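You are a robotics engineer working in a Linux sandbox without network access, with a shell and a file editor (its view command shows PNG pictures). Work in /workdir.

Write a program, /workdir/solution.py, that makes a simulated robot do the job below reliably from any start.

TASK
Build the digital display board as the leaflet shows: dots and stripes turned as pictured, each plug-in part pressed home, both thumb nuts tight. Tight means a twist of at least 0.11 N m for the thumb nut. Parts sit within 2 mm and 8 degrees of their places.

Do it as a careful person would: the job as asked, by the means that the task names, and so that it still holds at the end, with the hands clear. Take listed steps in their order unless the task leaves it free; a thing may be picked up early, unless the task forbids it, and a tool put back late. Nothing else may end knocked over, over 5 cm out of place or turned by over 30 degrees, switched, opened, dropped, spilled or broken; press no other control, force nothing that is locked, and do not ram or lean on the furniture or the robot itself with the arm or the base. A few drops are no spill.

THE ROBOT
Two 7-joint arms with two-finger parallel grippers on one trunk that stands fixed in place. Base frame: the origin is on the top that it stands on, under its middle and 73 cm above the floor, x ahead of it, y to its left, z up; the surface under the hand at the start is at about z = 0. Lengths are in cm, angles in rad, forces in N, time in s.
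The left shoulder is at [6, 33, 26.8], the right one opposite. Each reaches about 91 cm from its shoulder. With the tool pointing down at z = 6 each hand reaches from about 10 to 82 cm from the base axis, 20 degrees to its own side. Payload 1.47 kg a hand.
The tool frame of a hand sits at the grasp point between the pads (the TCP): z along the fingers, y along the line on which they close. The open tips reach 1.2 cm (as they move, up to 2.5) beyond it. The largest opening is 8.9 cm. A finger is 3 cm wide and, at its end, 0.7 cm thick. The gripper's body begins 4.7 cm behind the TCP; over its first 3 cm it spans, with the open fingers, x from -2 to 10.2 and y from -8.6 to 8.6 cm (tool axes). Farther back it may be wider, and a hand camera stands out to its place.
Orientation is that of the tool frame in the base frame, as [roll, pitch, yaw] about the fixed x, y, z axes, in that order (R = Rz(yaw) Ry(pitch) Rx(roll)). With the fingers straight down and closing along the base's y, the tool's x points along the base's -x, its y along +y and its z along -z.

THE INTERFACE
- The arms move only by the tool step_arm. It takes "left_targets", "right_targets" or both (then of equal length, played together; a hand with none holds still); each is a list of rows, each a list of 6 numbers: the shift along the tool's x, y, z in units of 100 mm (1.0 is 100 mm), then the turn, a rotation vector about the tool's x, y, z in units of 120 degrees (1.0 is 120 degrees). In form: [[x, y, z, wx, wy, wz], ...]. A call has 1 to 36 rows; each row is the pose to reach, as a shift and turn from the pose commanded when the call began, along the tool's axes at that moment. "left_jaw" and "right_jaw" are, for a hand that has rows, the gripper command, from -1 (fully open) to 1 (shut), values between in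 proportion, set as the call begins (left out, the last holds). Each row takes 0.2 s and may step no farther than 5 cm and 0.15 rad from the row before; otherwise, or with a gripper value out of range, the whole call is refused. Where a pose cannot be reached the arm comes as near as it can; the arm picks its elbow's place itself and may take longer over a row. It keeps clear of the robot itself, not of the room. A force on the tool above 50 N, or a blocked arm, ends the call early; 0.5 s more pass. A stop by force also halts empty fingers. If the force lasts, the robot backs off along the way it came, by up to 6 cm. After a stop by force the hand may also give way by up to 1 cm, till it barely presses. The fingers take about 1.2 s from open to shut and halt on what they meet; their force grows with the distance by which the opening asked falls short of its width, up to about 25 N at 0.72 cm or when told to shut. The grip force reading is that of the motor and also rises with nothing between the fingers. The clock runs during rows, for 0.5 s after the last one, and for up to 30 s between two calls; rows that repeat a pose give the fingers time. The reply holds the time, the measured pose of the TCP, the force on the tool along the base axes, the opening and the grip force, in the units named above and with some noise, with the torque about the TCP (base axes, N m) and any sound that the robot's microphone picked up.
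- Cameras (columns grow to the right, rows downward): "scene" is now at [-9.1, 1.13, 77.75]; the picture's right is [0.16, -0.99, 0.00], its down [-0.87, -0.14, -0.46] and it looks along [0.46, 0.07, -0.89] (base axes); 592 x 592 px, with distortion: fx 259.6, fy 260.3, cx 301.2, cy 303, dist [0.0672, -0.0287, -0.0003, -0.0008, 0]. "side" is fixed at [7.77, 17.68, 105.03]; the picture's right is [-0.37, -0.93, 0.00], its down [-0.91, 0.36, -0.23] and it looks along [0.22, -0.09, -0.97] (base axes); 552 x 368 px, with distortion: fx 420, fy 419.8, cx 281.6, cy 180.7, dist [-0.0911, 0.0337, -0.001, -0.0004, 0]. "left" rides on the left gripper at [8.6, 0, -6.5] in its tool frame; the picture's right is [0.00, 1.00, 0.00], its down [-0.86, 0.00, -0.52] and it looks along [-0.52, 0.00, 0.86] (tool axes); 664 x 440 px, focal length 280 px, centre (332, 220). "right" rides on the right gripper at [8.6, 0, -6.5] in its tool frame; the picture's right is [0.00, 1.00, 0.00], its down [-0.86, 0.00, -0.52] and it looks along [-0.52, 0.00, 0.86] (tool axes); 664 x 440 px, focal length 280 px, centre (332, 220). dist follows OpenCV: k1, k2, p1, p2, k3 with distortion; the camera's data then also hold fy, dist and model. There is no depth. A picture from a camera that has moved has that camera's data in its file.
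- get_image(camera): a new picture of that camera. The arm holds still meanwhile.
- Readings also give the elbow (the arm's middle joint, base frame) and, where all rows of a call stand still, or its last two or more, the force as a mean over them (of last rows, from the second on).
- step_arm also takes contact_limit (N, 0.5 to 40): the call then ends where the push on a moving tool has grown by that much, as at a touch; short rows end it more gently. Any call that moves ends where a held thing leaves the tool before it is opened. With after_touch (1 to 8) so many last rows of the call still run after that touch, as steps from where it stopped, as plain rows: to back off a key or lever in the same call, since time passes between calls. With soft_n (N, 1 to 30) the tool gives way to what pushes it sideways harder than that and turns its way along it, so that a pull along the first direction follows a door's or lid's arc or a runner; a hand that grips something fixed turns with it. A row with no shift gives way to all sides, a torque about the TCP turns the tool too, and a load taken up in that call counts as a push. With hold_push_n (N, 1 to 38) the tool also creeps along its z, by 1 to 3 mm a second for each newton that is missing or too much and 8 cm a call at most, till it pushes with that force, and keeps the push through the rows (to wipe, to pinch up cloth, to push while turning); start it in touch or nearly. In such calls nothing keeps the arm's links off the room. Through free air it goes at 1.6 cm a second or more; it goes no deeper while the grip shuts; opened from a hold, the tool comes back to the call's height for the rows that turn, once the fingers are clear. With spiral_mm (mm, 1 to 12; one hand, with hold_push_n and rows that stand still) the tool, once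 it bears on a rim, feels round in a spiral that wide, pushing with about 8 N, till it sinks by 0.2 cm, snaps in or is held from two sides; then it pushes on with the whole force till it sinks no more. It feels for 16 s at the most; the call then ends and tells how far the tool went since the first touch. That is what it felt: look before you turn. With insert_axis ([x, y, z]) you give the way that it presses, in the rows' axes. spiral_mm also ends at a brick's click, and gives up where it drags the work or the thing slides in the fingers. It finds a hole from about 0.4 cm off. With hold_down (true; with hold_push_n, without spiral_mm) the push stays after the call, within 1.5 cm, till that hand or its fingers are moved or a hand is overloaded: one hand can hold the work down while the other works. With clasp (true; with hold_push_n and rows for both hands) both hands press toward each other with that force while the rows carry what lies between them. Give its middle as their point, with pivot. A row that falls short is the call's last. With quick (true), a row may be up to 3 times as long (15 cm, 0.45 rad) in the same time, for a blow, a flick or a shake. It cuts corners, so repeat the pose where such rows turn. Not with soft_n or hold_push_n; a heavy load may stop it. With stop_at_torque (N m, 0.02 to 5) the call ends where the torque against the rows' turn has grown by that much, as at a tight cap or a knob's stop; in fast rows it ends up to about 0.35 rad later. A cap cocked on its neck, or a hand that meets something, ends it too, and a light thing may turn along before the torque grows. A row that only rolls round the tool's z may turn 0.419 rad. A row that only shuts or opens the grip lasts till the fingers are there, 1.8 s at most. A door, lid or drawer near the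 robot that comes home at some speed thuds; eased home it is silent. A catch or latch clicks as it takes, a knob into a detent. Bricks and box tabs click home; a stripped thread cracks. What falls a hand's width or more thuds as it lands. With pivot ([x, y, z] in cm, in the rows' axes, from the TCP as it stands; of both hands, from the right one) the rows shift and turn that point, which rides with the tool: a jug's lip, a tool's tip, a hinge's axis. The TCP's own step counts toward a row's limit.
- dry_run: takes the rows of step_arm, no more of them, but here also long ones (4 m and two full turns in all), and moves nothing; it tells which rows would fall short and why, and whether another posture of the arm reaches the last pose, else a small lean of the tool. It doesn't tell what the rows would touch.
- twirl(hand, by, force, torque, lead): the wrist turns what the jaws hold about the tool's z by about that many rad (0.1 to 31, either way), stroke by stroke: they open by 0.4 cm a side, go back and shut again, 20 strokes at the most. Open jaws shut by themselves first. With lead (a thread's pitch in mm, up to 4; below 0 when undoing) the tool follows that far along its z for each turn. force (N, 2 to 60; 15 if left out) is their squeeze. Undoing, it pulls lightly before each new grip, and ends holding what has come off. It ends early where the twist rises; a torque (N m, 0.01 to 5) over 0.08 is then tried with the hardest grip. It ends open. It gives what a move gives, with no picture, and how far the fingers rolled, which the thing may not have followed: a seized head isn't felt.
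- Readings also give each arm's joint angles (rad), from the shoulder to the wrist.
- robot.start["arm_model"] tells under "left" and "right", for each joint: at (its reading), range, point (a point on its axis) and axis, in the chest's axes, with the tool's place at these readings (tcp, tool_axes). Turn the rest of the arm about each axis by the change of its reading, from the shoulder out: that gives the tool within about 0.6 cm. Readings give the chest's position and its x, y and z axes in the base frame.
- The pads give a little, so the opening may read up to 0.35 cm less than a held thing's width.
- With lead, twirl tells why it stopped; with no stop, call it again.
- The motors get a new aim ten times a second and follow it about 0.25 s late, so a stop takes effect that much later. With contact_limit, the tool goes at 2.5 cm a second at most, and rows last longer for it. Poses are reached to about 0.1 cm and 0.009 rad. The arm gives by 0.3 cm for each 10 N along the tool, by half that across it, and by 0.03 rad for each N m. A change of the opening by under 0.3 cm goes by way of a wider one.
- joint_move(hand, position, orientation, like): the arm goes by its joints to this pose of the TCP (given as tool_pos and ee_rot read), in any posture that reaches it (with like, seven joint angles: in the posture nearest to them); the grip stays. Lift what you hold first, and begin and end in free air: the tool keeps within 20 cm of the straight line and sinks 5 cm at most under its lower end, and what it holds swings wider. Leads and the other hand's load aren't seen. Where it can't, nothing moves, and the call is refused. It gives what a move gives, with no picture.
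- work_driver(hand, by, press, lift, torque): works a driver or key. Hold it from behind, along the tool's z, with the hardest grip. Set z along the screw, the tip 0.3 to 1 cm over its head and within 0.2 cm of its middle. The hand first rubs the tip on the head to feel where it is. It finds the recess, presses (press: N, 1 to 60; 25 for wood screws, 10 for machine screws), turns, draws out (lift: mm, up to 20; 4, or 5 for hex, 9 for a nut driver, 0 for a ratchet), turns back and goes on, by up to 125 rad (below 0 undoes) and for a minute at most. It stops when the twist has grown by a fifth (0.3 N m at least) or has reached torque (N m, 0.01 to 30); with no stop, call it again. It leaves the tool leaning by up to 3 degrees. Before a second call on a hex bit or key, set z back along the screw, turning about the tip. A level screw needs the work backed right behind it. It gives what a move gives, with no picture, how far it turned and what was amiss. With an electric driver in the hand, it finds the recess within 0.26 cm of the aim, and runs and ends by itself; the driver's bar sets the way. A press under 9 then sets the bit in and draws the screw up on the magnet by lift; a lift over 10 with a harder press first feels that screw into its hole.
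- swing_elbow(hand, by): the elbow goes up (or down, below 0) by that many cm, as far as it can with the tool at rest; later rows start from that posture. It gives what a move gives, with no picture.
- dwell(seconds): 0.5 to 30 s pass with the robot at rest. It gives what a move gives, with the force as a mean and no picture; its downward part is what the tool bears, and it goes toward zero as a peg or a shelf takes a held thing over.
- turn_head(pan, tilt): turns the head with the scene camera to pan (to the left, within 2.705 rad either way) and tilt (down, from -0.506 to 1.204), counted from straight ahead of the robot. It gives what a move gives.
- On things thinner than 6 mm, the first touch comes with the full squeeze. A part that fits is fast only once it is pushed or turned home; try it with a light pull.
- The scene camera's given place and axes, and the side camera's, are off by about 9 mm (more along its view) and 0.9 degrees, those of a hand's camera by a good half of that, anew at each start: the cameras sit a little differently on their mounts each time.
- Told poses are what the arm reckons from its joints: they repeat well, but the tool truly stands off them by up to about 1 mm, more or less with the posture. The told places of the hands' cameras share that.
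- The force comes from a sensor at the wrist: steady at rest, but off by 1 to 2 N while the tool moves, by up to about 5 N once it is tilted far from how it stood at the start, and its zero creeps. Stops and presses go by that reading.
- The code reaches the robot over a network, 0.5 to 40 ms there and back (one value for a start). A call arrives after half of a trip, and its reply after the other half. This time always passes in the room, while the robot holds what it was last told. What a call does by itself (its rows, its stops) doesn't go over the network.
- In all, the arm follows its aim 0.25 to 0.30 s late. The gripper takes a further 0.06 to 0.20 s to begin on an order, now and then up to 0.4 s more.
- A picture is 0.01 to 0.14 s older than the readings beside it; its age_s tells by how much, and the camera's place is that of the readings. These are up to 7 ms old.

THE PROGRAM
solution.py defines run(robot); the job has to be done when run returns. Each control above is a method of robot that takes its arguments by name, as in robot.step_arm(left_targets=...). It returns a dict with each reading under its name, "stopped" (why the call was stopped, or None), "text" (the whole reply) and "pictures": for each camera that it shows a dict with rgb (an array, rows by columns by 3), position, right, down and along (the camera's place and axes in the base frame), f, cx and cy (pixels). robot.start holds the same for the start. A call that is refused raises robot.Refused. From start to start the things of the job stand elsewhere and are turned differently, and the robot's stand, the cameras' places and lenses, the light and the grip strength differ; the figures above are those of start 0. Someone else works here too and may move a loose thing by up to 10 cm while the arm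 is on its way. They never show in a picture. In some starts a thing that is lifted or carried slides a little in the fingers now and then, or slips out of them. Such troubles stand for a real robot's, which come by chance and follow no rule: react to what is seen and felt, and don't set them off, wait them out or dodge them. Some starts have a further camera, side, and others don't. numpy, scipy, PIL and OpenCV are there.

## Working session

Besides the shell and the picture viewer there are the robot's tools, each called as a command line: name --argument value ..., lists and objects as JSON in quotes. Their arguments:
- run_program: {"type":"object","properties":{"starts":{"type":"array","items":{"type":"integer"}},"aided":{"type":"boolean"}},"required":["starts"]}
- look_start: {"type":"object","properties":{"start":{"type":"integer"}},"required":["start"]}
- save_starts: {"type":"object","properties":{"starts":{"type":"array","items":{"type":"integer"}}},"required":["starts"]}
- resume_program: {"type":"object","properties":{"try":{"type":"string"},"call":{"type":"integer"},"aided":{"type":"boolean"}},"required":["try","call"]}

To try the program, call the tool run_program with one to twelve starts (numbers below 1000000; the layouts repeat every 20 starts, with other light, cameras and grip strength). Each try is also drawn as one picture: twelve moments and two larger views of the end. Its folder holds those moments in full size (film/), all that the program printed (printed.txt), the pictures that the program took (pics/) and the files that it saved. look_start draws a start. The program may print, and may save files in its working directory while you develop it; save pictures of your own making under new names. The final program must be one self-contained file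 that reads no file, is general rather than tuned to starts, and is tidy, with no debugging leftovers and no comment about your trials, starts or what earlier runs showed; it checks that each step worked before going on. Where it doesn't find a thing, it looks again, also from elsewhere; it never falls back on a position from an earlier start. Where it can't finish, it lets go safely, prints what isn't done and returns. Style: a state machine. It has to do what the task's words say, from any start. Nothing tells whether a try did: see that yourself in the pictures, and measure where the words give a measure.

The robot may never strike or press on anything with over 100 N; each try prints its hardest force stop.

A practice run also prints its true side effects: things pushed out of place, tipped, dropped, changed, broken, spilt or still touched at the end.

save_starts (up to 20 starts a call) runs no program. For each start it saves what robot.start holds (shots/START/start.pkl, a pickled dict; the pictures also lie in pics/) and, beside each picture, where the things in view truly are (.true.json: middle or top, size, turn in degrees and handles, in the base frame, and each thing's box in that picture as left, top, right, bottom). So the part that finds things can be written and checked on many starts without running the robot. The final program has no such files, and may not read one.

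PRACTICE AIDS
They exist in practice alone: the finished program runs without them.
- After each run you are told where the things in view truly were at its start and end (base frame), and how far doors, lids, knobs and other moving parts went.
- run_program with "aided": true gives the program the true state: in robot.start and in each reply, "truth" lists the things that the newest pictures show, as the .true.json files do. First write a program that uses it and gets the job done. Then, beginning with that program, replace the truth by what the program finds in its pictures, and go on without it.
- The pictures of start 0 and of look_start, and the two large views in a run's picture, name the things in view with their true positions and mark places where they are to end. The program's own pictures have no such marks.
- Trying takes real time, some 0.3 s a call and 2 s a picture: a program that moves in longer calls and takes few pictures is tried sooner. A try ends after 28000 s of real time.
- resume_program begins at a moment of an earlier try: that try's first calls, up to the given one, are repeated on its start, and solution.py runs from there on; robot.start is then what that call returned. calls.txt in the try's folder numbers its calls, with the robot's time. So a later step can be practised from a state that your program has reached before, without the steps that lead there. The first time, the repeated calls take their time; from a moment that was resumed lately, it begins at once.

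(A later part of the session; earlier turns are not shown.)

```bash
cd /workdir; cat src/l_job.py
```

```text
# ----------------------------------------------------------------------------
# The job, as a state machine
# ----------------------------------------------------------------------------

MOST_SETBACKS, MOST_MOVES, MOST_PUT_DOWNS = 16, 16, 3
NUT_TORQUE, THREAD_PITCH = 0.16, 0.07


class State(Enum):
    FIND_BOARD = auto()
    CALIBRATE = auto()
    SURVEY = auto()
    CHOOSE = auto()
    SEARCH = auto()
    INSPECT = auto()
    PLAN = auto()
    DRAG = auto()
    PICK = auto()
    SHOW = auto()
    SET_DOWN = auto()
    SEAT = auto()
    VERIFY = auto()
    PRESS = auto()
    TIGHTEN = auto()
    FINAL_CHECK = auto()
    RECOVER = auto()
    FINISH = auto()
    DONE = auto()


class Job:
    """Each state is the method of its name, which does one step, checks it and gives the next state."""

    def __init__(self, robot):
        self.rig = Rig(robot)
        self.arms = list(self.rig.arms.values())
        self.table = None
        self.board_views = {}
        self.seat = self.part = self.move = None
        self.views, self.hints = [], []
        self.setbacks = self.moves = self.put_downs = 0
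        self.snapped = self.pressed = False
        self.tight, self.checked = set(), set()

    def run(self, state=State.FIND_BOARD):
        while state is not State.DONE:
            state = self.step(state)

    def step(self, state):
        try:
            return getattr(self, f"on_{state.name.lower()}")()
        except (Trouble, self.rig.robot.Refused) as trouble:
            print(f"{self.seat.label if self.seat else 'setting up'}: {trouble}")
            self.setbacks += 1
            if isinstance(trouble, Slipped):
                self.hints.append(trouble.place)
            if state is State.FINISH:
                return State.DONE
            return State.RECOVER if self.setbacks < MOST_SETBACKS + MOST_PUT_DOWNS + 2 else State.FINISH

    # -- helpers

    def park(self, arm):
        y = min(39, self.table.board[1, 3] + 38) if arm.name == "left" else -42
        arm.park([pose([x, y, 26], downward(side)) for x in (26, 30) for side in (-30, 0, 30)])

    def use(self, arm):
        """Only one arm at a time is out over the table."""
        if arm.other.out:
            self.park(arm.other)
        self.rig.busy = arm
        return arm

    def look_at(self, point, arm=None, side=None, **how):
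        """Views of a point by the given arm, or else by the handier one."""
        def distance(candidate):
            return np.linalg.norm(point - candidate.chain.shoulder) - 12 * (candidate is self.rig.busy)

        arm = arm or min(self.arms, key=distance)
        try:
            return look_at(self.use(arm), point, side, **how)
        except NoWay:
            return look_at(self.use(arm.other), point, side, **how)

    def update_room(self):
        board = self.table.board[:3, 3]
        anywhere = [pose([board[0] + 14, y, 0]) for y in (-42, 0, 42)]
        self.rig.room = room_shape(board, [self.table.fixtures[LEAFLET]] if LEAFLET in self.table.fixtures else anywhere)
        self.rig.relief = self.table.relief()

    def place_of(self, seat):
        return self.table.board @ seat.place

    def stands_in_seat(self, part):
        shift, turn = misfit(part, self.place_of(self.seat))
        return part.kind is self.seat.kind and np.hypot(*shift[:2]) < 0.3 and shift[2] < self.seat.entry and turn < 20

    def check_board(self, views):
        if self.table.adjust_fixture(BOARD, views) < 0.3 and not self.table.follow_fixture(BOARD, views):
            self.hints.append(None)
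            raise Trouble("the board is not where it was")

    # -- getting to know the table

    def on_find_board(self):
        board = rough_board(self.rig.robot.start["pictures"].values())
        for pan, tilt in ((0, 1.0), (0.6, 1.0), (-0.6, 1.0), (0, 0.6)):
            if board is None:
                self.rig.call("turn_head", pan=pan, tilt=tilt)
                board = rough_board([self.rig.robot.get_image(camera="scene")["pictures"]["scene"]])
        if board is None:
            raise Trouble("the board is not in sight")
        self.table = Table(board)
        self.update_room()
        self.rig.busy = self.rig.arms["right"]
        return State.CALIBRATE

    def on_calibrate(self):
        """Learn how a hand's camera sits, from four sides over the board."""
        arm = self.use(next(arm for arm in self.arms if arm not in self.board_views))
        place = self.table.board[:3, 3] + 10.5 * Z
        postures = arm.best_postures([pose(place, downward(0))])[0]
        if not len(postures):
            raise NoWay(f"the {arm.name} arm does not reach the board")
        sense = np.sign(arm.chain.frames(postures[:1])[0, 6, 2, :3] @ arm.chain.axes[6])
        sides = sorted(np.arange(0, 360, 90) + 35 * self.setbacks, key=lambda side: wrap(np.degrees(postures[0, 6]) + sense * side))
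        views = []
        for side in sides:
            with suppress(NoWay):
                arm.travel(pose(place, downward(side)), width=FULL_OPENING * (side != sides[-1]))
                arm.stay(2)
                views.append(arm.look())
        if len(views) < 3:
            raise NoWay(f"the {arm.name} hand can't turn over the board")
        for view in views:
            view.develop()
            view.expect([])
        board = self.table.board if self.board_views else seek(views, BOARD, range(-120, -59, 5))[0]
        board, share = calibrate(arm.camera, views, board)
        note("calibrated", round(share, 2), board[:2, 3].round(2), round(heading(board[:3, 0]), 2), np.median(arm.camera.casts, axis=0).round(2))
        if share < 0.45:
            arm.camera.error = np.eye(4)
            raise Trouble(f"the {arm.name} camera does not make out the board")
        self.table.fixtures[BOARD] = board
        self.board_views[arm] = views + self.sweep(arm)
        return State.SURVEY if len(self.board_views) == 2 else State.CALIBRATE

    def sweep(self, arm):
        """Views of the arm's half of the table."""
        x, y = self.table.board[:2, 3] + RANDOM.uniform(-3, 3, 2) * (self.seat is not None)
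        views = []
        for ahead, aside in ((11, 7), (11, 22), (11, 37), (-11, 37), (-11, 22), (-11, 7)):
            point = [max(17, x + ahead), y + (aside if arm.name == "left" else -aside), 0]
            with suppress(NoWay):
                arm.travel_to_any([[looking(point, 22, side, 25, 6)] for side in (-120, -90, -60, 60, 90, 120)], width=0)
                views.append(arm.look())
        return views

    def on_survey(self):
        """Map the whole table anew."""
        views = []
        for arm in sorted(self.arms, key=lambda arm: arm is not self.rig.busy):
            views += self.board_views[arm] or self.sweep(self.use(arm))
            self.board_views[arm] = []
        self.table.map(views)
        self.update_room()
        return State.CHOOSE

    # -- finding the next part

    def on_choose(self):
        seat = next((seat for seat in SEATS if seat not in self.table.seated or (seat.kind.name == "nut" and seat not in self.tight)), None)
        if seat is not self.seat:
            self.seat, self.setbacks, self.moves, self.pressed = seat, 0, 0, False
        if seat is None:
            return State.FINAL_CHECK
        if self.setbacks >= MOST_SETBACKS:
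            return State.FINISH
        if seat in self.table.seated:
            return State.TIGHTEN
        parts = [part for part in self.table.loose if part.kind is seat.kind]
        parts = [part for part in parts if part.belief > SURE] or parts
        if not parts or self.hints:
            return State.SEARCH
        self.update_room()
        moves = [Planner(self.rig, self.table, part).to_seat(seat, self.arms) for part in parts]
        self.part, self.move = min(zip(parts, moves), key=lambda pair: pair[1].cost if pair[1] else MOST_COST + 1 / pair[0].belief)
        return State.INSPECT

    def on_search(self):
        """Look where something went missing, then closer at doubtful parts, then everywhere."""
        if self.hints:
            point = self.hints.pop()
            if point is None:
                return State.SURVEY
            views = self.look_at(point * [1, 1, 0], close=False)
            self.table.find_missing(views, plan_round(point, 14, 14))
            return State.CHOOSE
        doubtful = self.table.doubtful()
        if doubtful:
            self.part, self.move = doubtful[0], None
            return State.INSPECT
        self.hints.append(None)
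        self.setbacks += 2
        raise Trouble(f"no {self.seat.kind.name} is in sight")

    def on_inspect(self):
        """Look closely at the part and at what lies next to it."""
        table, point = self.table, self.part.middle
        side = heading((self.move.start @ self.move.hold)[:3, 0]) if self.move else None
        self.views = self.look_at(point, self.move and self.move.arm, side, facing=self.part.telling_sides())
        for shape, _ in around(table.fixtures.items(), point, 2):
            if shape is not LEAFLET:
                table.adjust_fixture(shape, self.views)
        neighbours = [part for part in table.loose if part is not self.part and np.linalg.norm(part.middle - point) < 4.5]
        self.part = table.review(self.views, self.part, afresh=True)
        if not self.part:
            self.hints.append(point)
            self.setbacks += 0.5
            return State.CHOOSE
        for part in neighbours:
            table.review(self.views, part)
        table.find_parts(self.views, plan_round(point, 5, 5))
        return State.PLAN if self.part.kind is self.seat.kind else State.CHOOSE

    def on_plan(self):
        """Find a way to the seat; failing that, make room."""
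        self.update_room()
        self.moves += 1
        if self.moves > MOST_MOVES:
            return State.FINISH
        if self.stands_in_seat(self.part) and not self.pressed:
            self.table.loose.remove(self.part)
            self.snapped = False
            return State.VERIFY
        self.move = Planner(self.rig, self.table, self.part).next_move(self.seat, self.arms, FAIR_COST + 3 * (self.moves - 1))
        if self.move:
            return State.PICK
        points = np.array([self.part.middle, self.place_of(self.seat)[:3, 3]])
        gaps = {part: part.kind.shape.distance(apply(inv(part.pose), points)).min() for part in self.table.loose if part is not self.part}
        for part in sorted(gaps, key=gaps.get):
            self.move = gaps[part] < 4 and Planner(self.rig, self.table, part).aside(self.arms)
            if self.move:
                self.part = part
                return State.PICK
        self.move = Planner(self.rig, self.table, self.part).drag(self.arms)
        if not self.move:
            raise Trouble("there is no way to take hold of the part")
        return State.DRAG

    # -- moving it

    def on_drag(self):
        """Where the fingers don't fit round a part, a fingertip on top of it draws it clear."""
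        move, arm = self.move, self.use(self.move.arm)
        start, goal = move.start @ move.hold, move.goal @ move.hold
        arm.approach(shifted(start, 0.6 * Z), [start, goal], 0)
        sink(arm, arm.aim, 0.8, 2)
        arm.follow([arm.aim] * 4 + through([arm.aim, shifted(arm.aim, (goal - start)[:3, 3])], 0.15), rest=1, hold_push_n=3)
        arm.aim = arm.pose
        arm.glide(shifted(arm.aim, 0.5 * Z), shifted(arm.aim, 2.5 * Z), step=0.3, rest=1)
        self.part.pose, self.move = shifted(move.start, 0.75 * (goal - start)[:3, 3]), None
        return State.INSPECT

    def on_pick(self):
        move, kind, arm = self.move, self.part.kind, self.use(self.move.arm)
        grasp = move.start @ move.hold
        arm.approach(shifted(grasp, HOVER * way_out(grasp)), [grasp], move.width + 2 * move.gap)
        arm.stay(3)
        view, unloaded = arm.look(), arm.force[2]
        start = self.table.track(self.part, move.start, view, [other for other in self.views if other.camera is view.camera])
        if start is None:
            self.setbacks += 1
            return State.INSPECT if self.setbacks < MOST_SETBACKS else State.RECOVER
        grasp, move.start = start @ move.hold, start
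        arm.glide(shifted(grasp, 1.5 * way_out(grasp)), grasp, step=0.3, rest=1, contact_limit=4)
        if np.linalg.norm(arm.pose[:3, 3] - grasp[:3, 3]) > 0.3:
            raise Trouble("the fingers met something on their way down")
        arm.stay(2, width=0)
        if not arm.holds(move.width):
            raise Trouble(f"the fingers shut to {arm.opening:.1f} cm instead of {move.width:.1f}")
        move.hold = move.hold @ pose((inv(grasp) @ arm.pose)[:3, 3] * [1, 0, 1])
        arm.held, arm.held_width = (kind, inv(move.hold)), move.width
        on_board = BOARD.distance(apply(inv(self.table.board), self.part.middle)) < 2 and self.part.middle[2] > PCB_TOP
        plugged, trial = kind.pins and start[2, 2] > 0.8 and start[2, 3] > 0.6, 0.55 if on_board else 1.2
        stuck = (on_board or plugged) and not lift_off(arm, trial, unloaded)
        if stuck and not (plugged and pry(arm, apply(start, PIN * Z), trial, unloaded)):
            let_go(arm)
            self.pressed = False
            raise Trouble("the part is stuck fast")
        self.table.loose.remove(self.part)
        self.put_downs = 0
        arm.glide(shifted(arm.aim, 1.0 * Z), shifted(arm.aim, 2.5 * Z), step=0.5)
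        if stuck:
            raise Trouble("the part had to be pried loose, and needs a new grip")
        return State.SET_DOWN if not move.seats else State.SHOW if kind.round and kind.pins else State.SEAT

    def on_show(self):
        """A round part may sit turned in the fingers: let the other hand's camera see how its pins stand."""
        move, arm, kind = self.move, self.move.arm, self.part.kind
        views = show_foot(arm, move.hold, kind.spins == 1)
        self.use(arm)
        turn = turn_in_hand(views, kind, arm.pose @ inv(move.hold), arm)
        if turn is None:
            raise Trouble("the pins don't show where they should be")
        move.start, move.hold = move.start @ pose(R=rot(Z, turn)), pose(R=rot(Z, -turn)) @ move.hold
        arm.held = kind, inv(move.hold)
        onward = Planner(self.rig, self.table, self.part).carry_on(move, self.seat)
        if not onward:
            raise Trouble("the pins point the wrong way for this grip")
        self.move = onward
        return State.SEAT

    def on_set_down(self):
        move, arm, kind = self.move, self.move.arm, self.part.kind
        T, back = move.goal @ move.hold, move.goal is move.start
        arm.approach(shifted(T, 1.3 * Z), [T])
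        drop = 0 if back else apply(move.goal, kind.shape.corners)[:, 2].min()
        sink(arm, arm.aim, arm.aim[2, 3] - T[2, 3] + 0.1 * (drop < 0.1), 2)
        self.table.loose.append(replace(self.part, pose=shifted(move.goal, -drop * Z), leaning=back and self.part.leaning, inspected=False))
        let_go(arm, move.gap if back else WIDE_GAP)
        return State.CHOOSE

    def on_seat(self):
        """Lower the part into its seat, feel for the seat if it stands on the rim, and push it home."""
        move, arm, seat = self.move, self.move.arm, self.seat
        tool = inv(self.table.board) @ move.goal @ move.hold
        lift = max(0.0, (apply(inv(self.table.board) @ move.goal, seat.kind.middle) - apply(seat.place, seat.kind.middle))[2])
        above = seat.entry - lift + 0.3
        arm.approach(shifted(self.table.board @ tool, (above + 0.3) * Z), [self.table.board @ tool])
        self.check_board([arm.look()])
        home = self.table.board @ tool
        arm.glide(shifted(home, above * Z), step=0.3, rest=4)
        snaps, unloaded = self.rig.snaps, arm.force[2]

        def short():
            return arm.pose[2, 3] - home[2, 3]

        def entered():
            return self.rig.snaps > snaps or (short() < np.clip(above - 0.62, 0.2, 0.6) and np.hypot(*(arm.pose - home)[:2, 3]) < 0.5)

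        force = min(seat.push, FIRST_PUSH)
        sink(arm, arm.aim, above + (0 if lift > 0.1 else 0.15 + GIVE * force), force)
        note("push", round(short(), 2), self.rig.snaps > snaps)
        if not entered():
            feel_for_hole(arm, seat.push)
            note("spiral", round(short(), 2), (arm.pose - home)[:2, 3].round(2), self.rig.snaps > snaps)
        elif seat.snaps and self.rig.snaps == snaps:
            sink(arm, arm.aim, arm.aim[2, 3] - home[2, 3] + 0.25 + GIVE * seat.push, seat.push)
            note("push on", round(short(), 2), self.rig.snaps > snaps)
        if not entered() and lift_off(arm, 0.6, unloaded):
            raise Trouble("the part does not go in")
        self.snapped, self.pressed = self.rig.snaps > snaps, False
        let_go(arm)
        return State.VERIFY

    def on_verify(self):
        """See that the part is in its seat. Where neither a snap nor the picture tells that it is home, it is pressed."""
        seat, table, arm, place = self.seat, self.table, self.rig.busy, self.place_of(self.seat)
        middle = apply(place, seat.kind.middle)
        views = [arm.look()]
        self.check_board(views)
        if turned_round(views, seat.kind, place):
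            table.loose.append(Part(seat.kind, place @ seat.kind.turned(rot(Z, 180)), match=SURE, share=1))
            raise Trouble("the part is in its seat the wrong way round")
        shown = self.snapped or table.shows(views, seat.kind, self.place_of(seat))
        if not shown:
            views, known = self.look_at(middle, arm), list(table.loose)
            self.check_board(views)
            shown = table.shows(views, seat.kind, self.place_of(seat))
        if not shown:
            table.find_parts(views, plan_round(middle, 7, 7))
            found = [part for part in table.loose if part not in known and part.kind is seat.kind]
            if any(not self.stands_in_seat(part) for part in found):
                raise Trouble("the part lies beside its seat")
            table.loose = [part for part in table.loose if part not in found]
            shown = any(abs(misfit(part, place)[0][2]) < 0.15 for part in found)
        if not shown or (seat.snaps and not self.snapped):
            return State.PRESS
        table.seated[seat] = seat.place
        return State.CHOOSE

    def on_press(self):
        """Push the part home with the shut fingertips, which also tell how high it stands."""
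        seat, place, relief = self.seat, self.place_of(self.seat), self.table.relief()
        top = np.r_[apply(place, seat.kind.middle)[:2], apply(place, seat.kind.shape.corners)[:, 2].max() + fingertip(0)]
        tools = [pose(top, downward(side)) for side in range(0, 360, 30)]
        options = [(crowding(T[:3, :3], [top], 0, 0, relief, self.rig.room)[0] + arm.reach_cost(T) + 3 * (arm is not self.rig.busy), arm, T)
                   for arm in self.arms for T in tools]
        cost, arm, T = min(options, key=lambda option: option[0])
        self.pressed = True
        self.hints.append(top)
        if not np.isfinite(cost):
            raise NoWay("there is no room to press the part")
        above, force = seat.entry + 0.4, seat.push + 4
        self.use(arm).approach(shifted(T, above * Z), [T], 0)
        sink(arm, arm.aim, above + 0.15 + GIVE * force, force)
        proud = arm.pose[2, 3] - T[2, 3]
        note("press", round(proud, 2))
        arm.glide(shifted(arm.aim, 2.5 * Z), rest=1)
        if abs(proud) > 0.2:
            raise Trouble("the part does not go home" if proud > 0 else "the part is not in its seat")
        self.hints.pop()
        self.table.seated[seat] = seat.place
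        return State.CHOOSE

    def on_tighten(self):
        """Turn a nut down until the twist at the wrist rises to the torque asked for."""
        seat, table, kind = self.seat, self.table, self.seat.kind
        width, foot = kind.size[0], table.seated[seat][2, 3]

        def tool(R):
            return pose(self.place_of(seat)[:3, 3] * [1, 1, 0] + (foot + 0.17 + fingertip(width)) * Z, R)

        options = [(arm.reach_cost(tool(downward(side))) + (arm is not self.rig.busy), arm, side) for arm in self.arms for side in range(0, 360, 45)]
        _, arm, side = min(options, key=lambda option: option[0])
        self.use(arm).approach(shifted(tool(downward(side)), HOVER * Z), [tool(downward(side))], width + 1.0)
        self.check_board([arm.look()])
        for _ in range(5):
            T = tool(downward(heading(arm.pose[:3, 0])))
            arm.glide(T, step=0.3, rest=1, contact_limit=5)
            if np.linalg.norm(arm.pose[:3, 3] - T[:3, 3]) > 0.3:
                raise Trouble("the fingers met something beside the nut")
            reply = self.rig.call("twirl", hand=arm.name, by=31, lead=10 * THREAD_PITCH, torque=NUT_TORQUE)
            arm.aim = arm.pose
            rolled = re.search(r"fingers rolled: (-?[\d.]+)", reply["text"])
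            foot = max(TIGHT_NUT, foot - (abs(float(rolled[1])) if rolled else 0) * THREAD_PITCH / (2 * np.pi))
            table.seated[seat] = shifted(seat.place, (foot - seat.place[2, 3]) * Z)
            if reply["stopped"]:
                break
        arm.glide(shifted(arm.aim, 3 * Z), step=0.7, rest=1)
        views = [arm.look()]
        self.check_board(views)
        down = shifted(seat.place, (TIGHT_NUT - seat.place[2, 3]) * Z)
        del table.seated[seat]
        seen = table.shows(views, kind, table.board @ down)
        table.seated[seat] = down if seen else shifted(seat.place, (foot - seat.place[2, 3]) * Z)
        if "torque" not in (reply["stopped"] or "") or not seen:
            raise Trouble(f"the nut is not tight yet ({reply['stopped']})")
        self.tight.add(seat)
        return State.CHOOSE

    def on_final_check(self):
        """Look over the board once more. A part in the open that doesn't show in its seat is checked again."""
        table = self.table
        views = self.look_at(apply(table.board, [0, -2.5, SOCKET_TOP]))
        self.check_board(views)
        for seat in SEATS:
            if seat not in self.checked and seat.place[1, 3] < 0:
                self.checked.add(seat)
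                del table.seated[seat]
                if not table.shows(views, seat.kind, self.place_of(seat)):
                    self.seat, self.snapped, self.pressed = seat, False, False
                    return State.VERIFY
                table.seated[seat] = seat.place
        return State.FINISH

    # -- when something goes wrong, and at the end

    def on_recover(self):
        """Put down what is held and get clear, then take stock."""
        arm = self.rig.busy
        if arm and arm.other.out and arm.other.parked is not None:
            self.park(arm.other)
        if arm and arm.held and arm.holds(arm.held_width):
            self.put_downs += 1
            onward = self.put_downs <= MOST_PUT_DOWNS and Planner(self.rig, self.table, self.part).carry_on(self.move, None)
            if onward:
                self.move = onward
                return State.SET_DOWN
            self.hints.append(arm.pose[:3, 3])
            sink(arm, arm.aim, arm.headroom(arm.pose) + TALLEST, 2)
        if arm:
            arm.aim = arm.pose
            if arm.held or arm.headroom(arm.pose) < -0.2:
                let_go(arm, rise=1.5)
            arm.rise()
        if self.setbacks >= MOST_SETBACKS:
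            return State.FINISH
        return State.FIND_BOARD if not self.table else State.CALIBRATE if len(self.board_views) < 2 else State.CHOOSE

    def on_finish(self):
        left = [seat.label for seat in SEATS if not self.table or seat not in self.table.seated or (seat.kind.name == "nut" and seat not in self.tight)]
        print("Not done: " + ", ".join(left) if left else "The board is built.")
        arm = self.rig.busy
        if arm and arm.held:
            let_go(arm)
        if arm:
            self.park(arm)
        return State.DONE


def note(*words):
    pass


def run(robot):
    cv2.setNumThreads(1)
    Job(robot).run()
```

```bash
cd /workdir; cat src/g_arm.py src/k_hand.py
```

```text
# ----------------------------------------------------------------------------
# Moving the arms
# ----------------------------------------------------------------------------

TALLEST, CRUISE_HEIGHT = 4.9, 8.5
ROOM_MARGIN, HAND_MARGIN, ARM_MARGIN = 1.2, 0.5, 2.0
JOINT_STRETCH = 0.7  # over a longer stretch the robot may choose a posture of its own
BENT_WRIST = 0.3  # a move by the joints neither starts nor ends with the wrist straight
CAMERA_PLACE, CAMERA_TILT = np.array([8.6, 0, -6.4]), 31.2


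class Trouble(Exception):
    """A step did not work; the state machine decides how to go on."""


class NoWay(Trouble):
    """An arm can't get to where it should be."""


class Slipped(Trouble):
    """A part has left the fingers."""

    def __init__(self, arm):
        super().__init__("the part slipped out of the fingers")
        self.place = arm.pose[:3, 3]


def between(a, b, shift_step, turn_step, long_way=False):
    """Poses from a (left out) to b, evenly spaced. The turn about the vertical may go the long way round."""
    turn = b[:3, :3] @ a[:3, :3].T
    spin = np.arctan2(turn[1, 0] - turn[0, 1], turn[0, 0] + turn[1, 1])
    tip = rotvec(rot(Z, -np.degrees(spin)) @ turn)
    if long_way:
        spin -= np.copysign(2 * np.pi, spin)
    shift = b[:3, 3] - a[:3, 3]
    n = int(max(np.linalg.norm(shift) / shift_step, np.hypot(spin, np.linalg.norm(tip)) / turn_step)) + 1
    return [pose(a[:3, 3] + t * shift, rot(Z, np.degrees(t * spin)) @ twist(np.r_[0, 0, 0, t * tip])[:3, :3] @ a[:3, :3])
            for t in np.arange(1, n + 1) / n]


def through(poses, shift_step=3.5, turn_step=0.135):
    return [T for a, b in zip(poses, poses[1:]) for T in between(a, b, shift_step, turn_step)]


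def hand_gap(room, poses):
    """The least gap between the room and the hand at any of the poses."""
    poses = np.reshape(poses, (-1, 4, 4))
    return (room.distance(HAND_BALLS[:, :3] @ poses[:, :3, :3].transpose(0, 2, 1) + poses[:, None, :3, 3]) - HAND_BALLS[:, 3]).min()


def lowest(T, balls=HAND_BALLS):
    return (apply(T, balls[:, :3])[:, 2] - balls[:, 3]).min()


def way_up(room, T, height=CRUISE_HEIGHT):
    """Poses from T to one where the whole hand is above that height; near a post they also lead away from it."""
    rise = max(0.0, height - lowest(T))
    apart = min(T[:3, 3] * [1, 1, 0] - POSTS, key=np.linalg.norm)
    for away in (0, 3, 6, 9):
        way = [T, shifted(T, min(rise, 2.5) * Z), shifted(T, rise * Z + away * unit(apart))]
        if np.linalg.norm(apart) > 22 or hand_gap(room, through(way, 1.0)) > min(2 * HAND_MARGIN, hand_gap(room, way[:2]) - 0.1):
            return way if away else way[::2]
    return way


def looking(point, distance, side, lean, off=0.0):
    """The tool pose whose camera sees the point from that distance, `off` degrees from its axis away from the fingers."""
    R = downward(side, lean)
    ray = R @ rot(Y, off - CAMERA_TILT) @ Z
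    return pose(np.asarray(point) - distance * ray - R @ CAMERA_PLACE, R)


class Arm:
    def __init__(self, rig, name):
        self.rig, self.name = rig, name
        self.chain = Chain(rig.reading["arm_model"][name], np.array(rig.reading["chest position"]))
        self.camera = Camera(rig.reading["pictures"][name], self.pose)
        self.aim = self.pose
        self.held, self.held_width = None, 0.0
        self.parked, self.out, self.unreached = None, True, []

    def _read(self, key):
        return np.array(self.rig.reading[f"{self.name}_{key}"], float)

    pose = property(lambda self: pose(self._read("tool_pos"), Rotation.from_euler("xyz", self._read("ee_rot")).as_matrix()))
    joints = property(lambda self: self._read("joint angles"))
    opening = property(lambda self: float(self._read("opening")))
    force = property(lambda self: self._read("ft_force"))
    torque = property(lambda self: self._read("ft_torque"))
    other = property(lambda self: self.rig.arms["right" if self.name == "left" else "left"])

    def look(self):
        """A view from the hand's camera. The arm rests in free air then, so later moves count from where it truly stands."""
        self.aim = self.pose
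        picture = self.rig.robot.get_image(camera=self.name)["pictures"][self.name]
        return View(picture, self.camera, self.pose, self.opening, self.balls_in_sight(), self.held)

    def holds(self, width):
        return width - min(0.35, 0.6 * width) < self.opening < width + 0.15

    def _check_grip(self):
        if self.held and not self.holds(self.held_width):
            raise Slipped(self)

    def balls_in_sight(self):
        """Spheres (x, y, z, radius) round what the camera may see of the arms."""
        centres, radii = self.spheres(self.joints)
        others, _ = self.other.spheres(self.other.joints)
        return np.vstack([np.c_[centres[0], radii][:-len(HAND_BALLS) - 4], np.c_[others[0], radii + 1.5]])

    # -- plain moves

    def follow(self, poses, width=None, rest=0, **options):
        """Go through the poses, one to a row. Tells why the robot stopped, if it did."""
        poses, self.out = list(poses) + [poses[-1]] * rest, True
        if width is not None:
            options[f"{self.name}_jaw"] = float(np.clip(1 - 2 * width / FULL_OPENING, -1, 1))
        while poses:
            rows = []
            for T in poses[:36]:
                step = inv(self.aim) @ T
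                turn = rotvec(step[:3, :3])
                if rows and np.linalg.norm(turn) > 2.9:
                    break
                rows.append([float(v) for v in np.r_[step[:3, 3] / 10, turn / np.radians(120)]])
            reply = self.rig.call("step_arm", **{f"{self.name}_targets": rows}, **options)
            stopped = reply["stopped"] or ("it fell short" if "out of reach" in reply["text"] else None)
            if stopped and "line" in stopped:
                line = through([self.aim, self.aim, *poses[:len(rows)]], 0.02)
                self.aim = min(line, key=lambda T: np.linalg.norm(T[:3, 3] - self._read("tool_pos")))
            else:
                self.aim = self.pose if stopped else poses[len(rows) - 1]
            poses = poses[len(rows):]
            self._check_grip()
            if stopped:
                return stopped
        return None

    def glide(self, *poses, step=3.5, **options):
        return self.follow(through([self.aim, *poses], step), **options)

    def stay(self, rows=1, **options):
        return self.follow([self.aim] * rows, **options)

    # -- moves that keep clear of the room

    def spheres(self, q):
        centres, radii = self.chain.spheres(q)
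        tools = self.chain.tool_at(q)
        hand = np.einsum("nab,kb->nka", tools[:, :3, :3], HAND_BALLS[:, :3]) + tools[:, None, :3, 3]
        return np.concatenate([centres, hand], 1), np.r_[radii, HAND_BALLS[:, 3]]

    def clearance(self, q):
        """The least gap, at each posture, to the room, the arm's own upper part and the other arm as it will stand by then."""
        centres, radii = self.spheres(q)
        gaps = self.rig.room.distance(centres) - radii
        links = slice(2, -len(HAND_BALLS))
        gap = np.minimum(gaps[:, links].min(1), gaps[:, links.stop:].min(1) + ROOM_MARGIN - HAND_MARGIN)
        gap = np.minimum(gap, self.rig.relief.under_balls(centres[:, links], radii[links]).min(1) + 0.5)
        hand = len(radii) - len(HAND_BALLS) - 4
        own = np.linalg.norm(centres[:, hand:, None] - centres[:, None, :5], axis=-1) - radii[hand:, None] - radii[:5]
        gap = np.minimum(gap, own.min((1, 2)) + 1.5)
        other = self.other
        leaving = other is self.rig.busy and other.parked is not None and not other.held
        others, other_radii = other.spheres(other.parked if leaving else other.joints)
        apart = cdist(centres.reshape(-1, 3), others[0]).reshape(len(centres), len(radii), -1) - radii[:, None] - other_radii - ARM_MARGIN
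        apart[:, links.stop:, links.stop:] += ARM_MARGIN
        return np.minimum(gap, apart.min((1, 2)))

    def headroom(self, T, width=None):
        """How far the hand at T, with what it holds, is above anything that may stand on the table."""
        tips = [(x, y, fingertip(w)) for w in (self.opening, self.opening if width is None else width)
                for x in (-1.6, 1.6) for y in (-w / 2 - 0.7, w / 2 + 0.7)]
        if self.held:
            tips += list(apply(self.held[1], self.held[0].shape.corners))
        return min(apply(T, tips)[:, 2].min(), lowest(T, HAND_BALLS[:-HAND_TIPS])) - TALLEST

    def track(self, q, poses):
        """The postures (n x rows x 7) that the arm takes along the poses from the postures q, and which get through."""
        q = np.atleast_2d(q)
        path, good = [], np.ones(len(q), bool)
        for T in poses:
            after, reached = self.chain.solve(np.tile(T, (len(q), 1, 1)), q, rounds=8)
            good &= reached & (self.chain.slack(after) > 0.02) & (np.abs(after - q).max(1) < 0.8)
            path.append(after)
            q = after
            if not good.any():
                break
        return np.stack(path, 1), good

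    def strain(self, q, poses):
        """How awkward it is to go through the poses from each of the postures q; infinite where it can't be done."""
        path, good = self.track(q, poses)
        if not good.any():
            return np.full(len(good), np.inf)
        gap = self.clearance(path.reshape(-1, 7)).reshape(len(path), -1).min(1)
        slack = self.chain.slack(path).min(1)
        cost = (np.abs(path[:, -1, 2]) + 0.8 * np.abs(path[:, -1, 4]) + np.maximum(0, 5 - gap)
                + 8 * np.maximum(0, 0.2 - slack) + 5 * np.maximum(0, BENT_WRIST - np.abs(path[:, :, 5]).min(1)))
        return np.where(good & (gap > ROOM_MARGIN), cost, np.inf)

    def best_postures(self, poses):
        """Postures above the first pose from which all the poses are reached, the easiest first, and their strain."""
        way = way_up(self.rig.room, poses[0])
        q = self.chain.postures(poses[0]) if hand_gap(self.rig.room, poses) > HAND_MARGIN else np.zeros((0, 7))
        if len(q):
            path, good = self.track(q, through(way))
            q = path[good, -1]
        if not len(q):
            return q, np.zeros(0)
        cost = self.strain(q, way[-1:] + through([*way[::-1], *poses[1:]]))
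        order = [i for i in np.argsort(cost) if np.isfinite(cost[i])]
        return q[order], cost[order]

    def reach_cost(self, *poses):
        for T, other in product(self.unreached, poses):
            apart = difference(T, other)
            if np.linalg.norm(apart[:2]) < 2 and abs(apart[2]) < 10 and np.linalg.norm(apart[3:]) < 0.3:
                return np.inf
        cost = self.best_postures(poses)[1]
        return cost[0] if len(cost) else np.inf

    def _safe(self, path):
        """Whether a path of postures keeps its distance, or at least comes no closer than it starts."""
        gap = self.clearance(np.vstack([self.joints, path]))
        return gap.min() > min(ROOM_MARGIN, gap[0] - 0.15)

    def _go(self, poses, **options):
        stopped = self.follow(poses, **options)
        if stopped or np.linalg.norm(self.pose[:3, 3] - poses[-1][:3, 3]) > 0.6:
            self.unreached.append(poses[-1])
            raise Trouble(f"the {self.name} arm did not get through: {stopped or 'it fell short'}")

    def rise(self):
        """Take the hand up above everything; on a slant where the elbow would else come near a wall."""
        way = way_up(self.rig.room, self.pose)
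        if way[-1][2, 3] < self.pose[2, 3] + 0.3:
            return
        clear = shifted(self.pose, max(0.0, -self.headroom(self.pose)) * Z)
        slants = [[self.pose, clear, shifted(way[-1], rot(Z, turn) @ (far * X))] for far in (4, 8, 14) for turn in range(0, 360, 45)]
        for route in map(through, [way, *slants]):
            path, good = self.track(self.joints, route)
            if good[0] and self._safe(path[0]):
                return self._go(route)
        self._go(through(way, 0.5), contact_limit=10)

    def travel(self, target, then=(), width=None):
        """Go to the target, in a posture from which the poses `then` can be reached; over the top unless the straight way is free."""
        postures, costs = self.best_postures([target, *then])
        up, down = way_up(self.rig.room, self.pose), way_up(self.rig.room, target)[::-1]
        routes = [through(up) + between(up[-1], down[0], 3.5, 0.135, way) + through(down) for way in (False, True)]
        if min(self.headroom(T, width) for T in through([self.pose, self.pose, target], 1.5, 0.1)) > -0.15:
            routes.insert(0, through([self.pose, target]))
        for route in routes:
            path, good = self.track(self.joints, route)
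            if good[0] and self._safe(path[0]):
                cost = self.strain(path[:, -1], [target] + through([target, *then, *way_up(self.rig.room, [target, *then][-1])[1:]]))[0]
                if cost < (costs[0] + 1.2 if len(costs) else np.inf):
                    return self._go(route, width=width, rest=1)
        if len(postures):
            self.rise()
        if not any(self._swing(q) for q in postures[:4]):
            self.unreached += [target, *then]
            raise NoWay(f"the {self.name} arm finds no free way to {target[:3, 3].round(1)}")
        return self._go(through([self.pose, *down]), width=width, rest=1)

    def approach(self, target, then=(), width=None):
        """Go to a pose among the things on the table; the last stretch is slow and ends at a touch."""
        way = way_up(self.rig.room, target, lowest(target) - self.headroom(target, width))[::-1]
        self.travel(way[0], [*way[1:], *then], width)
        if way[0][2, 3] > target[2, 3] + 0.02:
            self._go(through(way, 0.5), contact_limit=6, rest=1)

    def travel_to_any(self, ways, width=None):
        """Go to the first pose of the handiest of the ways, each a list of poses, and give that way."""
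        turns = [np.linalg.norm(rotvec((inv(self.aim) @ way[0])[:3, :3])) for way in ways]
        costs = np.array([self.reach_cost(*way) for way in ways]) + turns
        for i in np.argsort(costs)[:min(4, np.isfinite(costs).sum())]:
            try:
                self.travel(ways[i][0], ways[i][1:], width)
                return ways[i]
            except NoWay:
                pass
        raise NoWay(f"the {self.name} arm reaches none of the places that it should go to")

    def park(self, places):
        """Get out of the other arm's way, in the same posture each time."""
        self.rise()
        if self.parked is None or not self._swing(self.parked):
            self.travel_to_any([[T] for T in places])
            self.parked = self.joints
        self.out = False

    def _airy(self, postures):
        """Whether the way by the joints through the postures keeps its distance and stays above the things on the table."""
        path = np.vstack([np.linspace(a, b, 2 + int(np.abs(b - a).max() / 0.08)) for a, b in zip([self.joints, *postures], postures)])
        centres, radii = self.spheres(path)
        return self._safe(path) and (centres[:, :, 2] - radii).min() > CRUISE_HEIGHT - 2.5

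    def _swing(self, goal):
        """Change to a posture by the joints, straight or by way of postures with the hand in the open."""
        for bend in np.copysign(BENT_WRIST, goal[5]) * np.array([1, -1]):
            bent = np.r_[self.joints[:5], bend, self.joints[6]]
            if abs(self.joints[5]) < 0.6 * BENT_WRIST and self._airy([bent]):
                self._go(through([self.aim, self.chain.tool_at(bent)[0]]), rest=1)
        middle = (self.joints + goal) / 2
        raised = middle - [0, 0.3, 0, 0.1, 0, 0, 0]
        ahead = np.r_[self.chain.postures(pose(self.chain.shoulder + [30, -0.15 * self.chain.shoulder[1], -3], downward(0)))[0, :6], middle[6]]
        detours = np.linspace(self.joints, ahead, 40) + RANDOM.normal(0, 0.3, (40, 7))
        ways = [[goal], [raised, goal], [ahead, goal]] + [[q, *rest] for q in detours for rest in ([goal], [ahead, goal]) if self.chain.slack(q) > 0.1]
        refusals = 0
        for way in ways:
            stops = np.vstack([np.linspace(a, b, 2 + int(np.abs(b - a)[:6].max() / JOINT_STRETCH))[1:] for a, b in zip([self.joints, *way], way)])
            stops[:-1, 5] = np.copysign(np.maximum(np.abs(stops[:-1, 5]), BENT_WRIST), stops[:-1, 5])
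            if refusals < 3 and self._airy(stops):
                try:
                    for q in stops:
                        self._joint_move(q)
                    return True
                except self.rig.robot.Refused:
                    refusals += 1
        return False

    def _joint_move(self, q):
        T, self.out = self.chain.tool_at(q)[0], True
        reply = self.rig.call("joint_move", hand=self.name, position=T[:3, 3].tolist(), like=q.tolist(),
                              orientation=Rotation.from_matrix(T[:3, :3]).as_euler("xyz").tolist())
        self.aim = self.pose if reply["stopped"] else T
        self._check_grip()
        if reply["stopped"] or np.abs(self.joints - q).max() > JOINT_STRETCH:
            raise Trouble(f"the {self.name} arm did not take its posture: {reply['stopped']}")


class Rig:
    """The robot with its latest readings, and the room as far as it is known."""

    def __init__(self, robot):
        self.robot, self.reading = robot, robot.start
        self.room = self.relief = self.busy = None
        self.snaps = 0
        self.arms = {name: Arm(self, name) for name in ("left", "right")}

    def call(self, control, **arguments):
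        self.reading = getattr(self.robot, control)(**arguments)
        self.snaps += bool(re.search(r"heard:.*snap", self.reading["text"]))
        return self.reading

# ----------------------------------------------------------------------------
# What a hand does with a part
# ----------------------------------------------------------------------------

HOVER, GIVE = 2.2, 0.035  # how far above a part the hand checks its aim; how far the arm gives for each newton
FIRST_PUSH, PRYING_FORCE, HEAVIEST_PART = 9.0, 15.0, 0.85


def viewpoints(arm, point, side, height, lean, slant, width):
    """Two tool poses whose camera sees a point from about that height, `slant` degrees off the vertical."""
    T = looking(point, (height - point[2]) / np.cos(np.radians(slant)), side, lean, CAMERA_TILT - lean - slant)
    T = shifted(T, max(0, -arm.headroom(T, width)) * Z)
    return [shifted(T, way * 4.5 * T[:3, 1]) for way in (1, -1)]


def look_at(arm, point, side=None, close=True, facing=()):
    """Two views of what lies round a point; if that can be done, slanted ones of faces with the headings `facing`, or else from `side`."""
    styles = [(12.5, 0, 14), (14, 12, 0), (17, 25, -20)] if close else [(21, 22, 3), (21, 30, -25)]
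    width = FULL_OPENING if close else 0
    trials = [(style, range(0, 360, 30)) for style in styles]
    if side is not None:
        trials.insert(0, (styles[0], [side]))
    if facing:
        trials.insert(0, ((12, -8, 38), [face + off for face in facing for off in range(-40, 41, 20)]))
    for style, sides in trials:
        pairs = [viewpoints(arm, point, side, *style, width) for side in sides]
        try:
            way = arm.travel_to_any([sorted(pair, key=lambda T: np.linalg.norm(T[:3, 3] - arm.aim[:3, 3])) for pair in pairs], width)
        except NoWay:
            continue
        first = arm.look()
        arm.travel(way[1])
        return [first, arm.look()]
    raise NoWay(f"the {arm.name} camera can't get a view of {point.round(0)}")


def sink(arm, start, depth, force):
    """Go straight down from a pose, slowly where things may meet, till the depth or the force is reached."""
    steps, step = [0.0], 0.08 if force > 6 else 0.06
    while steps[-1] < depth:
        steps.append(min(depth, steps[-1] + (0.25 if 0.9 < steps[-1] < depth - 1 else step)))
    arm.follow([shifted(start, -down * Z) for down in steps[1:]], contact_limit=force, rest=1)


def feel_for_hole(arm, force):
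    """With the part on a rim, let the hand feel round in a spiral and push on where it sinks."""
    if not arm.stay(2, hold_push_n=force, spiral_mm=4, insert_axis=(-arm.aim[2, :3]).tolist()):
        arm.glide(shifted(arm.aim, 1.2 * Z), rest=2)
        arm.aim = arm.pose


def lift_off(arm, height, unloaded):
    """Lift the held part a little. If something heavier hangs on to it, go back down and tell False."""
    low = arm.aim
    arm.glide(shifted(low, height * Z), step=0.3, rest=4)
    note("load", round(unloaded - arm.force[2], 2))
    if unloaded - arm.force[2] < HEAVIEST_PART:
        return True
    sink(arm, arm.aim, height, 4)
    return False


def pry(arm, foot, height, unloaded):
    """Rock a stuck part about its foot, so that a fingertip levers its pins out. Tells whether it then lifts off."""
    low = arm.aim
    for axis in low[:3, :2].T:
        for T in nudged(low, foot, [np.r_[0, 0, 0, np.radians(degrees) * axis] for degrees in (25, -25)]):
            if np.isfinite(awkwardness(T[:3, :3]) + arm.strain(arm.joints, through([low, T]))[0]):
                arm.follow(through([low, T], 0.3, 0.06), rest=2, contact_limit=PRYING_FORCE)
                arm.follow(through([arm.aim, low], 0.3, 0.06), rest=2)
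        if lift_off(arm, height, unloaded):
            return True
    return False


def let_go(arm, gap=TIGHT_GAP, rise=2.5):
    """Ease off, open the fingers a little and draw them back."""
    if np.linalg.norm(arm.pose[:3, 3] - arm.aim[:3, 3]) > 0.1:
        arm.follow([arm.pose])
    arm.held = None
    arm.stay(2, width=arm.opening + 2 * gap)
    arm.glide(shifted(arm.aim, 1.2 * way_out(arm.aim)), shifted(arm.aim, rise * way_out(arm.aim)), step=0.7, rest=1)


def show_foot(arm, hold, with_sides):
    """Hold a part out with its foot toward the other hand. Gives two views of it from end on, then those of its sides."""
    toward, viewer = np.copysign(90, arm.chain.shoulder[1]), arm.other
    arm.travel_to_any([[pose([x, 0, 19], rot(X, -toward) @ rot(Z, spin)) @ hold] for x in (30, 36) for spin in range(0, 360, 45)])
    foot = (arm.pose @ inv(hold))[:3, 3]

    def eye(distance, aside, above, roll):
        T = looking(foot, distance, toward + aside, 99 - above, 22)
        return nudged(T, foot, np.r_[0, 0, 0, np.radians(roll) * unit(foot - apply(T, CAMERA_PLACE))])[0]

    for near in (7, 9, 11):
        ways = [[eye(distance, aside, 13, roll) for distance, aside in ((near + 5, 0), (near, -5), (near, 5))] for roll in (0, 45, -45)]
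        with suppress(NoWay):
            way = viewer.travel_to_any(ways, FULL_OPENING)
            break
    else:
        raise NoWay("the other hand can't get a view of the pins")
    views = []
    for T in way[1:]:
        viewer.travel(T)
        views.append(viewer.look())
    for aside, above in ((30, 18), (0, 40), (-30, 18)) * with_sides:
        with suppress(NoWay):
            viewer.travel_to_any([[eye(near + 1.5, aside, above, roll)] for roll in (0, 45, -45)])
            views.append(viewer.look())
    viewer.travel(way[0])
    return views


def pin_tips(view, kind, T):
    """From end on the pins are bright spots on a plain foot: by how many degrees and how far they are off the pose T, and how plain they are."""
    step, turns = 0.02, np.arange(-90, 90, 3)
    grid = step * np.stack(np.meshgrid(*[np.arange(-70, 71)] * 2, [0]), -1)[:, :, 0]

    def plane(z):
        pixels = view.project(apply(T, grid + z * Z)).astype(np.float32)
        return cv2.GaussianBlur(cv2.remap(np.log(view.rgb.astype(np.float32) + 15), pixels, None, cv2.INTER_CUBIC), (0, 0), 1.5)

    def brush(radius):
        return cv2.getStructuringElement(cv2.MORPH_ELLIPSE, (2 * round(radius / step) + 1,) * 2)

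    def tips(turn):
        return [rot(Z, turn) @ (pin.corners.mean(0) * [1, 1, 0]) for pin in kind.pins]

    spots = cv2.morphologyEx(plane(0).mean(2), cv2.MORPH_TOPHAT, np.ones((11, 11), np.uint8))
    spots = np.maximum(cv2.GaussianBlur(spots, (0, 0), 1.2) - cv2.GaussianBlur(spots, (0, 0), 4), 0)
    foot, inside = cv2.morphologyEx(plane(PIN), cv2.MORPH_OPEN, brush(0.12)), brush(kind.half[0] - 0.12)
    mean, square = (cv2.filter2D(foot ** power, -1, inside / inside.sum()) for power in (1, 2))
    mottle = cv2.erode(np.sqrt(np.maximum(square - mean ** 2, 0).sum(2)), brush(0.06))
    fits = np.array([np.prod([cv2.warpAffine(spots, np.c_[np.eye(2), -tip[:2] / step], spots.shape) for tip in tips(turn)], 0) for turn in turns])
    fits = fits ** (1 / len(kind.pins)) * np.exp(-mottle / 0.2 - np.sum(grid ** 2, 2))
    k, i, j = np.unravel_index(fits.argmax(), fits.shape)
    weights = [spots ** 3 * np.exp(-np.sum((grid - grid[i, j] - tip) ** 2, 2) / 0.01) + 1e-12 for tip in tips(turns[k])]
    first, *_, last = (np.tensordot(weight, grid, 2) / weight.sum() for weight in weights)
    return heading(last - first), grid[i, j], fits[k, i, j]


def stripe_shows(views, kind, T, arm):
    """How much speaks for a capacitor's stripe being on the side where the pose T has it."""
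    line = np.array([[-kind.half[0], y, z] for y in (-0.06, 0.06) for z in np.linspace(PIN + 0.15, PIN + 0.8 * kind.size[2], 8)])
    line, base = apply(T, line), apply(T, [[0, y, PIN] for y in (-0.3, -0.2, 0.2, 0.3)])
    fingers, total = Shape(finger_solids(arm.opening)), 0.0
    for view in views:
        pale = np.log(view.smooth.min(2).ravel() + 15.0)
        paler = pale[view.offsets(view.project(line))] - np.median(pale[view.offsets(view.project(base))])
        facing = np.maximum(0, unit(view.eye[:3, 3] - line) @ -T[:3, 0] - 0.2)
        hidden = fingers.hides(apply(inv(arm.pose), line), apply(inv(arm.pose), view.eye[:3, 3]), 0.08)
        total += np.sum(facing * ~hidden * np.clip(paler - 0.5, -0.5, 0.5))
    return total


def turn_in_hand(views, kind, T, arm):
    """By how many degrees a round part that the arm holds is turned from the pose T; None if its pins don't show."""
    turns, shifts, plain = zip(*[pin_tips(view, kind, T) for view in views[:2]])
    note("pins", np.round(turns, 1), np.round(shifts, 2).tolist(), np.round(plain, 2))
    apart = wrap(turns[1] - turns[0], 180)
    if max(plain) < 0.09 or (abs(apart) > 10 and max(plain) < 1.5 * min(plain)):
        return None
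    turn = turns[np.argmax(plain)] if abs(apart) > 10 else turns[0] + apart / 2
    if kind.spins == 1:
        here, opposite = (stripe_shows(views, kind, T @ pose(shifts[np.argmax(plain)], rot(Z, turn + side)), arm) for side in (0, 180))
        note("stripe", round(here, 1), round(opposite, 1))
        turn += 180 * (opposite > here + 0.5)
    return turn
```

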